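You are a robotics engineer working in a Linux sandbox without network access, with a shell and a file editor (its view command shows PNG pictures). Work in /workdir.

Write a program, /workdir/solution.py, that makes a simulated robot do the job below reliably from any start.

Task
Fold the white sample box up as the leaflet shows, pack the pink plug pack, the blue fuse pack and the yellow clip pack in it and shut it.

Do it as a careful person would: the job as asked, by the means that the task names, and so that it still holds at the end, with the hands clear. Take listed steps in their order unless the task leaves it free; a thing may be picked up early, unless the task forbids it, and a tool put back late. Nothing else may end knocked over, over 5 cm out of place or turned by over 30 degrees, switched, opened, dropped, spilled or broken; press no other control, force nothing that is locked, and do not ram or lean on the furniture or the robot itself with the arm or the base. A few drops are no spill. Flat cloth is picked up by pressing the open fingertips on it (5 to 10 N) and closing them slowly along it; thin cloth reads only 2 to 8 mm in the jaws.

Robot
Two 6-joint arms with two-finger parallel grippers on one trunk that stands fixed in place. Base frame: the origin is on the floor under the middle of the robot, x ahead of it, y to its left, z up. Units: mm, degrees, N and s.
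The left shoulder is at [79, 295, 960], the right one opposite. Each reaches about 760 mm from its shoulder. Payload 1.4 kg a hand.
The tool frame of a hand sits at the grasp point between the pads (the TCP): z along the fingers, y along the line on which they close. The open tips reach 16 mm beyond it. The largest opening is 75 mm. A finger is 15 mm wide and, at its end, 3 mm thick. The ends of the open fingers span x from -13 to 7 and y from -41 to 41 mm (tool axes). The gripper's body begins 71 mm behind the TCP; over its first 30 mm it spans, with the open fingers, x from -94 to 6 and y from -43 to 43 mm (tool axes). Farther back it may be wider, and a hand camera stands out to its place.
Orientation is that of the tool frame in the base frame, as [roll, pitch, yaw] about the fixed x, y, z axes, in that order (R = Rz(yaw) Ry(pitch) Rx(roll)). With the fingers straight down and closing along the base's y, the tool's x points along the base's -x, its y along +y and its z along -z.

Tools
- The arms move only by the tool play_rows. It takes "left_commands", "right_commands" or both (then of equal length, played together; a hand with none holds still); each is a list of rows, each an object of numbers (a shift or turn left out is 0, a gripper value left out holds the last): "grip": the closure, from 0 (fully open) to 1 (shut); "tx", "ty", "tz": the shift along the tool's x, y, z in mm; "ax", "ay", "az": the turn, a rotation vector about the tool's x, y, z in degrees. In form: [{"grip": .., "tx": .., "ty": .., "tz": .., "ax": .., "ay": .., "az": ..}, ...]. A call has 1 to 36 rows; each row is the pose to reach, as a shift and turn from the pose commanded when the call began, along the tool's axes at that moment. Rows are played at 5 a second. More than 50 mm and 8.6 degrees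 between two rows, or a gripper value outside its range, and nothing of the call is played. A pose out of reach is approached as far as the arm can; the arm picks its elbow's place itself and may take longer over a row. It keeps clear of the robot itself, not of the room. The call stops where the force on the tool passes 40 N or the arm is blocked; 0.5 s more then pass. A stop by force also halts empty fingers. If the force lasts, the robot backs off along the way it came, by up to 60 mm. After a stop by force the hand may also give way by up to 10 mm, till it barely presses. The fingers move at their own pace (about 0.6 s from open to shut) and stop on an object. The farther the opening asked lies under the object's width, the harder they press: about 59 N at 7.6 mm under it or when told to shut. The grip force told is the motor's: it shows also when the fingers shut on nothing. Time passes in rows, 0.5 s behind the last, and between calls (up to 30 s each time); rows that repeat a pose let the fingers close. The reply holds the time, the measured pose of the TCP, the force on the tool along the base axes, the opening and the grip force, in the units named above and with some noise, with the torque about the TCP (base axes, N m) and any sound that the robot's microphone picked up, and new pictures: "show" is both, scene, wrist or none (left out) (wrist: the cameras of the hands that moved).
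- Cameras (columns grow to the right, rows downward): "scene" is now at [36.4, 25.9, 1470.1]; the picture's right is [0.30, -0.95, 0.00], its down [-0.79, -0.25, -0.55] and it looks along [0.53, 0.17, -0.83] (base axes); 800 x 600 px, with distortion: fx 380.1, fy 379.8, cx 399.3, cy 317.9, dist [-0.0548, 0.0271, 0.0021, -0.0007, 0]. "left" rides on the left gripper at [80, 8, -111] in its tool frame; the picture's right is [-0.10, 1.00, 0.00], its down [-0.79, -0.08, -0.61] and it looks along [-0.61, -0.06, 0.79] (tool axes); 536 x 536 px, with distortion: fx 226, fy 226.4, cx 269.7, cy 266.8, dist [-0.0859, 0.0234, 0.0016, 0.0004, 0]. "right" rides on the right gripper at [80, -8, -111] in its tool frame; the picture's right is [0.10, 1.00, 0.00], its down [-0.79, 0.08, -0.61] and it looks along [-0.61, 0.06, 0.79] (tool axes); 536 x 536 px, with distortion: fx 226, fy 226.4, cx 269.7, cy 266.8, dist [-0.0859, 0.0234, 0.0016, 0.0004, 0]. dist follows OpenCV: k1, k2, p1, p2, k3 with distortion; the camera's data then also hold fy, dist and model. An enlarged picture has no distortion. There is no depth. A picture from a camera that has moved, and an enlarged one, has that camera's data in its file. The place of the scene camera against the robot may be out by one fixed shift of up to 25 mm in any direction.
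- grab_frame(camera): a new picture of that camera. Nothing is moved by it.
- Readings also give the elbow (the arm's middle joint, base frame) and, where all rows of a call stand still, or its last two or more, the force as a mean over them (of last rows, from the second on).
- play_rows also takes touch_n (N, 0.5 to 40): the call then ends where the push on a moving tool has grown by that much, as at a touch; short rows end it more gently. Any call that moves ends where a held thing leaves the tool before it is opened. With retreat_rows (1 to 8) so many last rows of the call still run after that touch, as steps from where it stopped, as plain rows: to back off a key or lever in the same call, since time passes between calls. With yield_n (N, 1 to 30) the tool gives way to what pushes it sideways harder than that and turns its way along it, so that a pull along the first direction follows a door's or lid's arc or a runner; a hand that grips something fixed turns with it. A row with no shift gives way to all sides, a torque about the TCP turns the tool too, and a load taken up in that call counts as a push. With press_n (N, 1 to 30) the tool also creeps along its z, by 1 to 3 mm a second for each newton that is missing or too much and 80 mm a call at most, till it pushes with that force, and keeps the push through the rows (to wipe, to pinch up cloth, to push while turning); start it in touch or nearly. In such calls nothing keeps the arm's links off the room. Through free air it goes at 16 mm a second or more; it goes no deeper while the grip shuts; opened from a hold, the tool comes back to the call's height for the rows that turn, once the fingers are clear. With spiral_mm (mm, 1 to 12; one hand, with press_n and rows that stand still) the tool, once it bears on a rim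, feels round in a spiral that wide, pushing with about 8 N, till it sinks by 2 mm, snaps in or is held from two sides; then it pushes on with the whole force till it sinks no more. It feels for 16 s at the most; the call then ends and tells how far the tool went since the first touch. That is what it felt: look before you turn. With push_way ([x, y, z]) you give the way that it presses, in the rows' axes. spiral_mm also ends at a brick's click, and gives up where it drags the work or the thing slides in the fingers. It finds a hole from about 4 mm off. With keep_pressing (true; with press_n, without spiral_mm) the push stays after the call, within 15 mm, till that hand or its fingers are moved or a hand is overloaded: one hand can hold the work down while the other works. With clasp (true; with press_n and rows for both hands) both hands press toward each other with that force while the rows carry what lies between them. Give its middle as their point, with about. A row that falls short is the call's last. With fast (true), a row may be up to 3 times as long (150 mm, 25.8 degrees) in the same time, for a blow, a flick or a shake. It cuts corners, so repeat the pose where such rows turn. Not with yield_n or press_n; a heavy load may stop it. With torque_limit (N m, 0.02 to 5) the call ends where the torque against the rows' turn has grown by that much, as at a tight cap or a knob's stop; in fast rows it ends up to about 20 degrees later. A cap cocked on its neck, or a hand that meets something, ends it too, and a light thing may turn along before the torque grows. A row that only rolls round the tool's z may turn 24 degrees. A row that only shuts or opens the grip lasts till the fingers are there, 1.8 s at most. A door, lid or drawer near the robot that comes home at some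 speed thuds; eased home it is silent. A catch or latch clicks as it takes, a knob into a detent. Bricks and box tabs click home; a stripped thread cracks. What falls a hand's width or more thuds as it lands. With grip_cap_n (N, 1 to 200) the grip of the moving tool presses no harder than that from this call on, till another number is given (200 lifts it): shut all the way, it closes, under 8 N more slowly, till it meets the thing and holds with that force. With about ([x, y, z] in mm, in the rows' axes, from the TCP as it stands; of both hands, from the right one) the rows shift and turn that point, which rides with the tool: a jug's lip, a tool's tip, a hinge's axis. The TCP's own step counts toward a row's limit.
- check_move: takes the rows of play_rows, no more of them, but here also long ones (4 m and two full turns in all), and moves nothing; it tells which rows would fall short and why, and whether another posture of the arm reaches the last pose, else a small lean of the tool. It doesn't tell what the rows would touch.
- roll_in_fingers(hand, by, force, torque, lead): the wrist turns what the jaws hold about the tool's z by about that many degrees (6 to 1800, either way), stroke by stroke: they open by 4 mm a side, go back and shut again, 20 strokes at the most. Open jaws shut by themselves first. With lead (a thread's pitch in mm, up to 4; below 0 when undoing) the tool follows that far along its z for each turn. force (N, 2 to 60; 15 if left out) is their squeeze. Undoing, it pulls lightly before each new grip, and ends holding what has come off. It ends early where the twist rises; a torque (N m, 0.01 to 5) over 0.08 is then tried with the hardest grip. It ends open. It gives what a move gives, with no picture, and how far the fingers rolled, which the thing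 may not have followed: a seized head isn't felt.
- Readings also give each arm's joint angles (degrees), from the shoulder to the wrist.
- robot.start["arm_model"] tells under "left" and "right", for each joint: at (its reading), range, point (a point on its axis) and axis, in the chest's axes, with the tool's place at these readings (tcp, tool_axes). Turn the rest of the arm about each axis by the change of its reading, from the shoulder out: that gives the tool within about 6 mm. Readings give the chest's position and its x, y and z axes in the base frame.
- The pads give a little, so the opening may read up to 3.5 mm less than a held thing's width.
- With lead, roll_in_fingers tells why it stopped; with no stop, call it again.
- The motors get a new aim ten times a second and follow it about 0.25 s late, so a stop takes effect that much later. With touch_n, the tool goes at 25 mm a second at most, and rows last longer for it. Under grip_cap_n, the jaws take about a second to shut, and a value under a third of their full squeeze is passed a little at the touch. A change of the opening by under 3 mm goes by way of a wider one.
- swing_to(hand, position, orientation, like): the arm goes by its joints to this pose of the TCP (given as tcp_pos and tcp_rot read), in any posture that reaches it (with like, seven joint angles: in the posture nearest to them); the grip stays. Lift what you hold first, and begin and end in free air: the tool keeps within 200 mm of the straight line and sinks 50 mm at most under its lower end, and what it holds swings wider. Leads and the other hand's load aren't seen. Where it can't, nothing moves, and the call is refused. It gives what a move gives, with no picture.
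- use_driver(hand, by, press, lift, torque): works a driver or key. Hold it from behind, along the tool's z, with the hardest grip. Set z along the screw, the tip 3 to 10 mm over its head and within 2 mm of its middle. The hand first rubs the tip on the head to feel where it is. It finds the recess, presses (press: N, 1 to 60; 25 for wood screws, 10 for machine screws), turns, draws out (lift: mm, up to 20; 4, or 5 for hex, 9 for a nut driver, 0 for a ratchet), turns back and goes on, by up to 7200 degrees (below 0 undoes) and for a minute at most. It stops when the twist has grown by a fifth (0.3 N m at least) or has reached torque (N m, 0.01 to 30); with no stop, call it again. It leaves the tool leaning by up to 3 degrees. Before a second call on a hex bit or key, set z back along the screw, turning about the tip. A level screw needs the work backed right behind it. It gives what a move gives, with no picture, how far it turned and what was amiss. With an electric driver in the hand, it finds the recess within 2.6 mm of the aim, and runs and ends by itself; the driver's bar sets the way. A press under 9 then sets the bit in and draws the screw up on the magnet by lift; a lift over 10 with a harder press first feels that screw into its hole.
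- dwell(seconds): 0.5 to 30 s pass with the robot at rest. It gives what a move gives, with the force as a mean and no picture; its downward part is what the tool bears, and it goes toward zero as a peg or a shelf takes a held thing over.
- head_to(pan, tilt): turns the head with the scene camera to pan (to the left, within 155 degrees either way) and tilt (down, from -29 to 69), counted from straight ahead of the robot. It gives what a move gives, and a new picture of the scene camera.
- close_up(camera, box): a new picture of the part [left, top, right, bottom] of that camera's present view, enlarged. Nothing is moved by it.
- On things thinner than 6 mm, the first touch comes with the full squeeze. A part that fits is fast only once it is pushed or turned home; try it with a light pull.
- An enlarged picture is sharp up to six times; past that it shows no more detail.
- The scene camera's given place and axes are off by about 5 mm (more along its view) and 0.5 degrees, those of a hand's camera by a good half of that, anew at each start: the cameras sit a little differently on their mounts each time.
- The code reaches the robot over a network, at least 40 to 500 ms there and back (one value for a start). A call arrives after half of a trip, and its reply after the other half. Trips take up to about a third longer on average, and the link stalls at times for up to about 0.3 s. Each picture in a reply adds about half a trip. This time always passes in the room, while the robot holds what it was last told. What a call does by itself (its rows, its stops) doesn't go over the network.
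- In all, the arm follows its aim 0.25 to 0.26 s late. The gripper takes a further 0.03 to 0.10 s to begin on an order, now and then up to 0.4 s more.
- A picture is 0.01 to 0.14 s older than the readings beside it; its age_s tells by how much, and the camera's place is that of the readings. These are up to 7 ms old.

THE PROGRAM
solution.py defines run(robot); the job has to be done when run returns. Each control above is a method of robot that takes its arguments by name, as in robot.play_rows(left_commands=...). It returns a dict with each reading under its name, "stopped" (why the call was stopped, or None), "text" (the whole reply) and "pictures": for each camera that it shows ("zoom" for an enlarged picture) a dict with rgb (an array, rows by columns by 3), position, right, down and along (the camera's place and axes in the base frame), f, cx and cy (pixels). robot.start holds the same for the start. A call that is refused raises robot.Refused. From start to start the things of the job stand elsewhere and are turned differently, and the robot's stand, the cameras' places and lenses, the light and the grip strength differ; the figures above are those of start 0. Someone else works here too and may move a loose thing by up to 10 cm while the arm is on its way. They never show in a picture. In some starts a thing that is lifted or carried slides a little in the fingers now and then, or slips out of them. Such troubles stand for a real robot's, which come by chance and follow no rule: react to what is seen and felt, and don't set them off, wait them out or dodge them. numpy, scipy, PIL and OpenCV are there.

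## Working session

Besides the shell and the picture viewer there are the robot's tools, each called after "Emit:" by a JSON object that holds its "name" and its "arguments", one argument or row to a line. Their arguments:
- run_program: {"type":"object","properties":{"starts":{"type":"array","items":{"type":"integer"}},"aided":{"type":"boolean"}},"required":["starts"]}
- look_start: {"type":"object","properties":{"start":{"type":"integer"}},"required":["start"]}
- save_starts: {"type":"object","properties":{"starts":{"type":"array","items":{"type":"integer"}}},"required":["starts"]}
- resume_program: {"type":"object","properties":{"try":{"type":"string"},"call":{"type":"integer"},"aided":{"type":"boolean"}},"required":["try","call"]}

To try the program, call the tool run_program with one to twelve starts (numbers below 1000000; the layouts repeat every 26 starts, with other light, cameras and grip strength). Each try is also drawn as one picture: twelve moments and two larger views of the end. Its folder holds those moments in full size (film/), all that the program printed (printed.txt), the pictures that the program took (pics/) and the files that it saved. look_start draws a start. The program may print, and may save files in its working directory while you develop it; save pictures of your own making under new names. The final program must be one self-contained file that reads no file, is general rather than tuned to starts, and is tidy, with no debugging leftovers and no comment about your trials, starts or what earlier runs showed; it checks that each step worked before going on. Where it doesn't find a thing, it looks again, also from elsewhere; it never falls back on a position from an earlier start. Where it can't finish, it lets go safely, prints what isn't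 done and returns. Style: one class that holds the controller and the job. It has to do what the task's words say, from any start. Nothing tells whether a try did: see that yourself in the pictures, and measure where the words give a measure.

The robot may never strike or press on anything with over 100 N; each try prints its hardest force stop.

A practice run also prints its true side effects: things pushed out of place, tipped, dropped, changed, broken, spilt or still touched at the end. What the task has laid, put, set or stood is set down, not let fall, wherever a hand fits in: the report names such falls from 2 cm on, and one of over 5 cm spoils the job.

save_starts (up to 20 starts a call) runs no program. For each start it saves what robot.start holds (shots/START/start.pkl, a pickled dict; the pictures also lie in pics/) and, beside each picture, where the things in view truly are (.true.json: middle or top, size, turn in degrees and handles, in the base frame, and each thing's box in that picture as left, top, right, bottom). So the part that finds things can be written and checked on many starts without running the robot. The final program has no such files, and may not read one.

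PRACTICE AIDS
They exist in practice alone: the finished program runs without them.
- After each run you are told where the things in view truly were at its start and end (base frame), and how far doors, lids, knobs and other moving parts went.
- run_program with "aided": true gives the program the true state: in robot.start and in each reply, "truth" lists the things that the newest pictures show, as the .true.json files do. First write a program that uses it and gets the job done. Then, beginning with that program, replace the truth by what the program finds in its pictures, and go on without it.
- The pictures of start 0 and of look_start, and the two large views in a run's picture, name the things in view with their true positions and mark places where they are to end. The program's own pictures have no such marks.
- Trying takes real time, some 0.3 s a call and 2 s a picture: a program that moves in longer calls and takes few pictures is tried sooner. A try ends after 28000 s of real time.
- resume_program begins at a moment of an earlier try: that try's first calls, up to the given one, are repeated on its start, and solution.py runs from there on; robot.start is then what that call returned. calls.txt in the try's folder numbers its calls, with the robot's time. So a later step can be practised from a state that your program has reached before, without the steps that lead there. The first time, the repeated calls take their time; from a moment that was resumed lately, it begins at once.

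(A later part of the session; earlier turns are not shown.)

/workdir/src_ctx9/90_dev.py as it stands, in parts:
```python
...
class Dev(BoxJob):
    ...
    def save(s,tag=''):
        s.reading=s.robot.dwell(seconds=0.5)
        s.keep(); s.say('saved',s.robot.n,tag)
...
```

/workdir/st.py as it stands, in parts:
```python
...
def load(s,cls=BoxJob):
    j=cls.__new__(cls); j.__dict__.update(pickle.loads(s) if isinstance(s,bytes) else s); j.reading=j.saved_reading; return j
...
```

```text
truly, at the start (base frame, mm): white sample box middle [374.0, 131.0, 751.0], turned -8.0 degrees; pink plug pack middle [344.0, -105.0, 759.0], turned 23.0 degrees; white sample box inside top [374.0, 133.0, 753.0], turned -8.0 degrees; blue fuse pack middle [415.0, -102.0, 759.0], turned -88.0 degrees; yellow clip pack middle [480.0, -74.0, 759.0], turned -93.0 degrees; blue trial plug middle [355.0, -215.0, 794.0], turned -90.0 degrees; white sample box left side middle [282.0, 143.0, 751.0], turned to -0.0 degrees (shut 90.0, open 0.0); white sample box left front ear middle [271.0, 59.0, 751.0], turned to -0.0 degrees (shut 90.0, open 0.0); white sample box left back ear middle [293.0, 225.0, 751.0], turned to 0.0 degrees (shut 90.0, open 0.0); red trial plug middle [355.0, -280.0, 794.0], turned -90.0 degrees; white sample box front wall middle [363.0, 49.0, 751.0], turned to -0.0 degrees (shut 90.0, open 0.0); white sample box back wall middle [385.0, 214.0, 751.0], turned to -0.0 degrees (shut 90.0, open 0.0); white sample box wall top middle [360.0, 24.0, 751.0], turned to -0.0 degrees (shut 90.0, open 0.0); white sample box inner wall middle [357.0, 0.0, 751.0], turned to 0.0 degrees (shut 90.0, open 0.0); white twin adaptor middle [457.0, -250.0, 786.0], turned -90.0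 degrees; white sample box right side middle [467.0, 119.0, 751.0], turned to -0.0 degrees (shut 90.0, open 0.0)
truly, at the end (base frame, mm): white sample box middle [353.0, 136.0, 751.0], turned 2.0 degrees; pink plug pack middle [378.0, 113.0, 762.0], turned 3.0 degrees; white sample box inside top [353.0, 137.0, 753.0], turned 2.0 degrees; blue fuse pack middle [382.0, 162.0, 762.0], turned 1.0 degrees; yellow clip pack middle [321.0, 145.0, 762.0], turned -90.0 degrees; orange pilot light middle [340.0, -440.0, 789.0], turned -90.0 degrees; red trial plug middle [355.0, -280.0, 794.0], turned -90.0 degrees; pin fit test work board middle [410.0, -440.0, 765.0], turned -90.0 degrees; white sample box back wall middle [351.0, 198.0, 773.0], turned to 87.0 degrees (shut 90.0, open 0.0); white sample box left back ear middle [304.0, 193.0, 773.0], turned to 89.3 degrees (shut 90.0, open 0.0); blue trial plug middle [355.0, -215.0, 794.0], turned -90.0 degrees; pin fit tester middle [458.0, -440.0, 780.0], turned -90.0 degrees; white sample box right back ear middle [399.0, 195.0, 773.0], turned to 89.3 degrees (shut 90.0, open 0.0); white sample box lid middle [353.0, 143.0, 795.0], turned to 92.2 degrees (shut 90.0, open 0.0); white sample box left lid wing middle [288.0, 138.0, 780.0], turned to 96.9 degrees (shut 90.0, open 0.0); white twin adaptor middle [457.0, -250.0, 786.0], turned -90.0 degrees
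truly, parts that move: white sample box left side turns from 90 (shut) to 0 (open) degrees: -0 at the start, -0 to 134.4 on the way, 89.4 at the end; white sample box left front ear turns from 90 (shut) to 0 (open) degrees: -0 at the start, -0.5 to 142.5 on the way, 89.5 at the end; white sample box left back ear turns from 90 (shut) to 0 (open) degrees: 0 at the start, -0.5 to 158.6 on the way, 89.3 at the end; white sample box front wall turns from 90 (shut) to 0 (open) degrees: -0 at the start, -0.1 to 90.7 on the way, 89.3 at the end; white sample box back wall turns from 90 (shut) to 0 (open) degrees: -0 at the start, -1.5 to 90.8 on the way, 87 at the end; white sample box wall top turns from 90 (shut) to 0 (open) degrees: -0 at the start, -0 to 97.7 on the way, 91 at the end; white sample box inner wall turns from 90 (shut) to 0 (open) degrees: 0 at the start, 0 to 106.6 on the way, 88 at the end; white sample box right side turns from 90 (shut) to 0 (open) degrees: -0 at the start, -0 to 136.9 on the way, 89.4 at the end
Broke an attempt off: the left hand was stopped
Broke an attempt off: the left hand was stopped
The box is folded, packed and shut.
```

```bash
cd /workdir; cmp solution.py final_084.py && echo same; cat > /tmp/e.py <<'E'
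import glob,json
from PIL import Image, ImageDraw
W=Image.new('RGB',(1600,600))
for i,d in enumerate(('085_start306','085_start308','085_start314','084_start319')):
    F=sorted(glob.glob(f'runs/{d}/pics/*_zoom.png'),key=lambda f:int(f.split('/')[-1].split('_')[0]))
    kinds=[json.load(open(f[:-3]+'json'))['position'][2]>1400 for f in F]
    last=[f for f,k,n in zip(F,kinds,kinds[1:]+[False]) if k and not n]
    for k,f in enumerate(last[-2:]):
        im=Image.open(f); im.thumbnail((400,300)); ImageDraw.Draw(im).text((5,5),d,fill=(255,0,0)); W.paste(im,(i*400,k*300))
W.save('/tmp/m.png')
E
python3 /tmp/e.py; cat runs/08[45]_start*/printed.txt | sort | uniq -c; grep -L 'Broke' runs/08[45]_start*/printed.txt
```

```text
same
      2 Broke an attempt off: something was in the right hand's way
      1 Broke an attempt off: the arms were stopped
     40 Broke an attempt off: the left hand was stopped
      1 Broke an attempt off: the pink plug pack is not where it was
      1 Broke an attempt off: the pink plug pack was missed
      4 Broke an attempt off: the right hand was stopped
     24 The box is folded, packed and shut.
runs/084_start321/printed.txt
```

View /tmp/m.png

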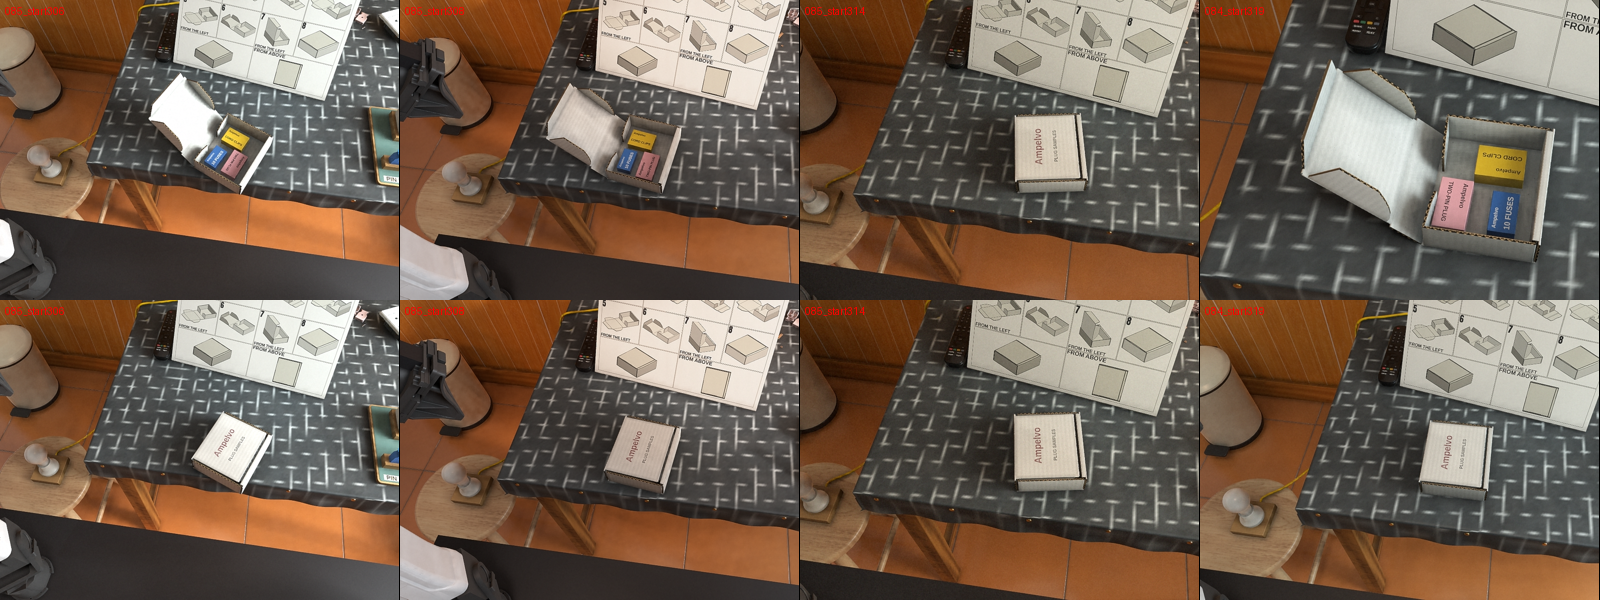

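```bash
cd /workdir; cmp solution.py final_084.py && echo same; cat /tmp/e.py; ls runs/085_start314/pics | tail -30; ls runs/085_start314/film
```

```text
same
import glob,json
from PIL import Image, ImageDraw
W=Image.new('RGB',(1600,600))
for i,d in enumerate(('085_start306','085_start308','085_start314','084_start319')):
    F=sorted(glob.glob(f'runs/{d}/pics/*_zoom.png'),key=lambda f:int(f.split('/')[-1].split('_')[0]))
    kinds=[json.load(open(f[:-3]+'json'))['position'][2]>1400 for f in F]
    last=[f for f,k,n in zip(F,kinds,kinds[1:]+[False]) if k and not n]
    for k,f in enumerate(last[-2:]):
        im=Image.open(f); im.thumbnail((400,300)); ImageDraw.Draw(im).text((5,5),d,fill=(255,0,0)); W.paste(im,(i*400,k*300))
W.save('/tmp/m.png')
496_zoom.json
496_zoom.png
497_zoom.json
497_zoom.png
498_zoom.json
498_zoom.png
500_right.json
500_right.png
526_zoom.json
526_zoom.png
527_zoom.json
527_zoom.png
528_zoom.json
528_zoom.png
532_right.json
532_right.png
591_zoom.json
591_zoom.png
592_zoom.json
592_zoom.png
594_zoom.json
594_zoom.png
596_right.json
596_right.png
602_zoom.json
602_zoom.png
603_zoom.json
603_zoom.png
604_zoom.json
604_zoom.png
00_0s.png
01_41s.png
02_98s.png
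03_148s.png
04_216s.png
05_349s.png
06_489s.png
07_761s.png
08_902s.png
09_1055s.png
10_1303s.png
11_1480s.png
```

```bash
cd /workdir; cat > /tmp/e2.py <<'E'
import glob,json
from PIL import Image, ImageDraw
d='085_start314'
F=sorted(glob.glob(f'runs/{d}/pics/*_zoom.png'),key=lambda f:int(f.split('/')[-1].split('_')[0]))
kinds=[json.load(open(f[:-3]+'json'))['position'][2]>1400 for f in F]
last=[f for f,k,n in zip(F,kinds,kinds[1:]+[False]) if k and not n]
W=Image.new('RGB',(1600,600))
for k,f in enumerate(last[-8:]):
    im=Image.open(f); im.thumbnail((400,300)); ImageDraw.Draw(im).text((5,5),f.split('/')[-1],fill=(255,0,0)); W.paste(im,((k%4)*400,(k//4)*300))
W.save('/tmp/m.png')
E
python3 /tmp/e2.py
```

```text
(no output)
```

View /tmp/m.png

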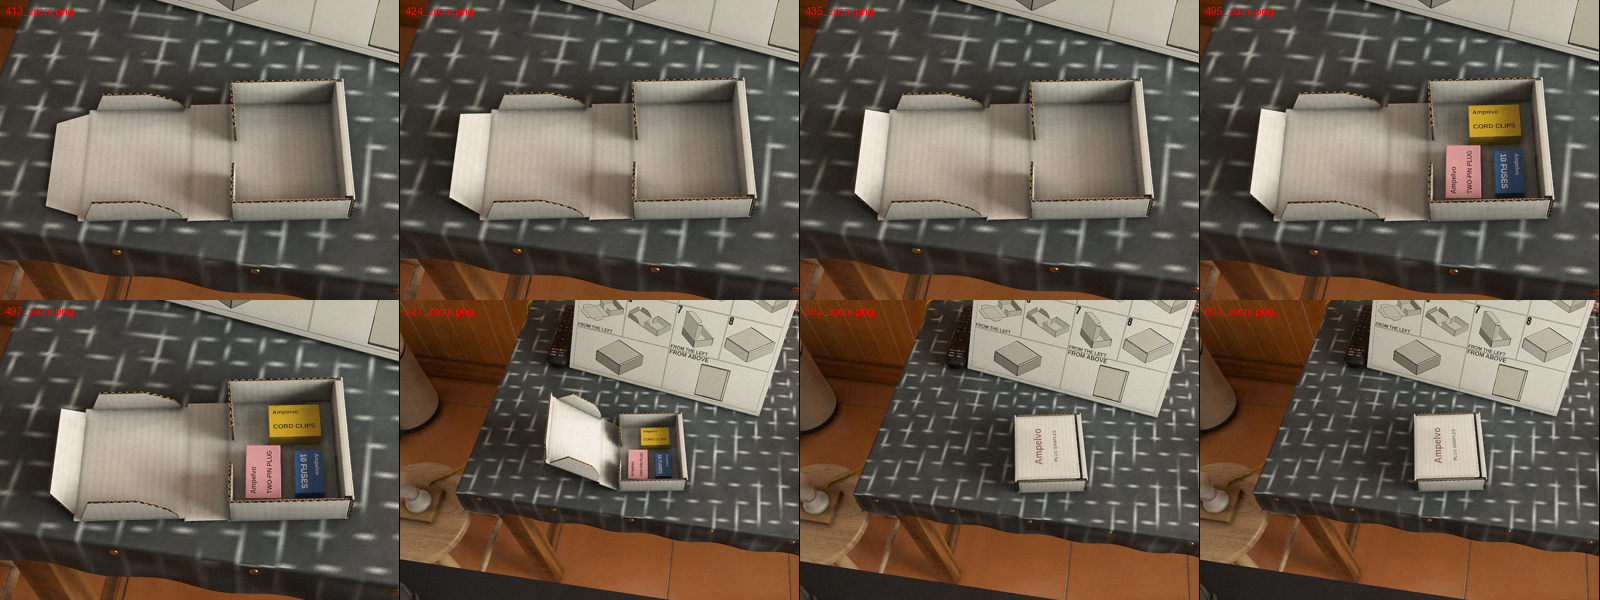

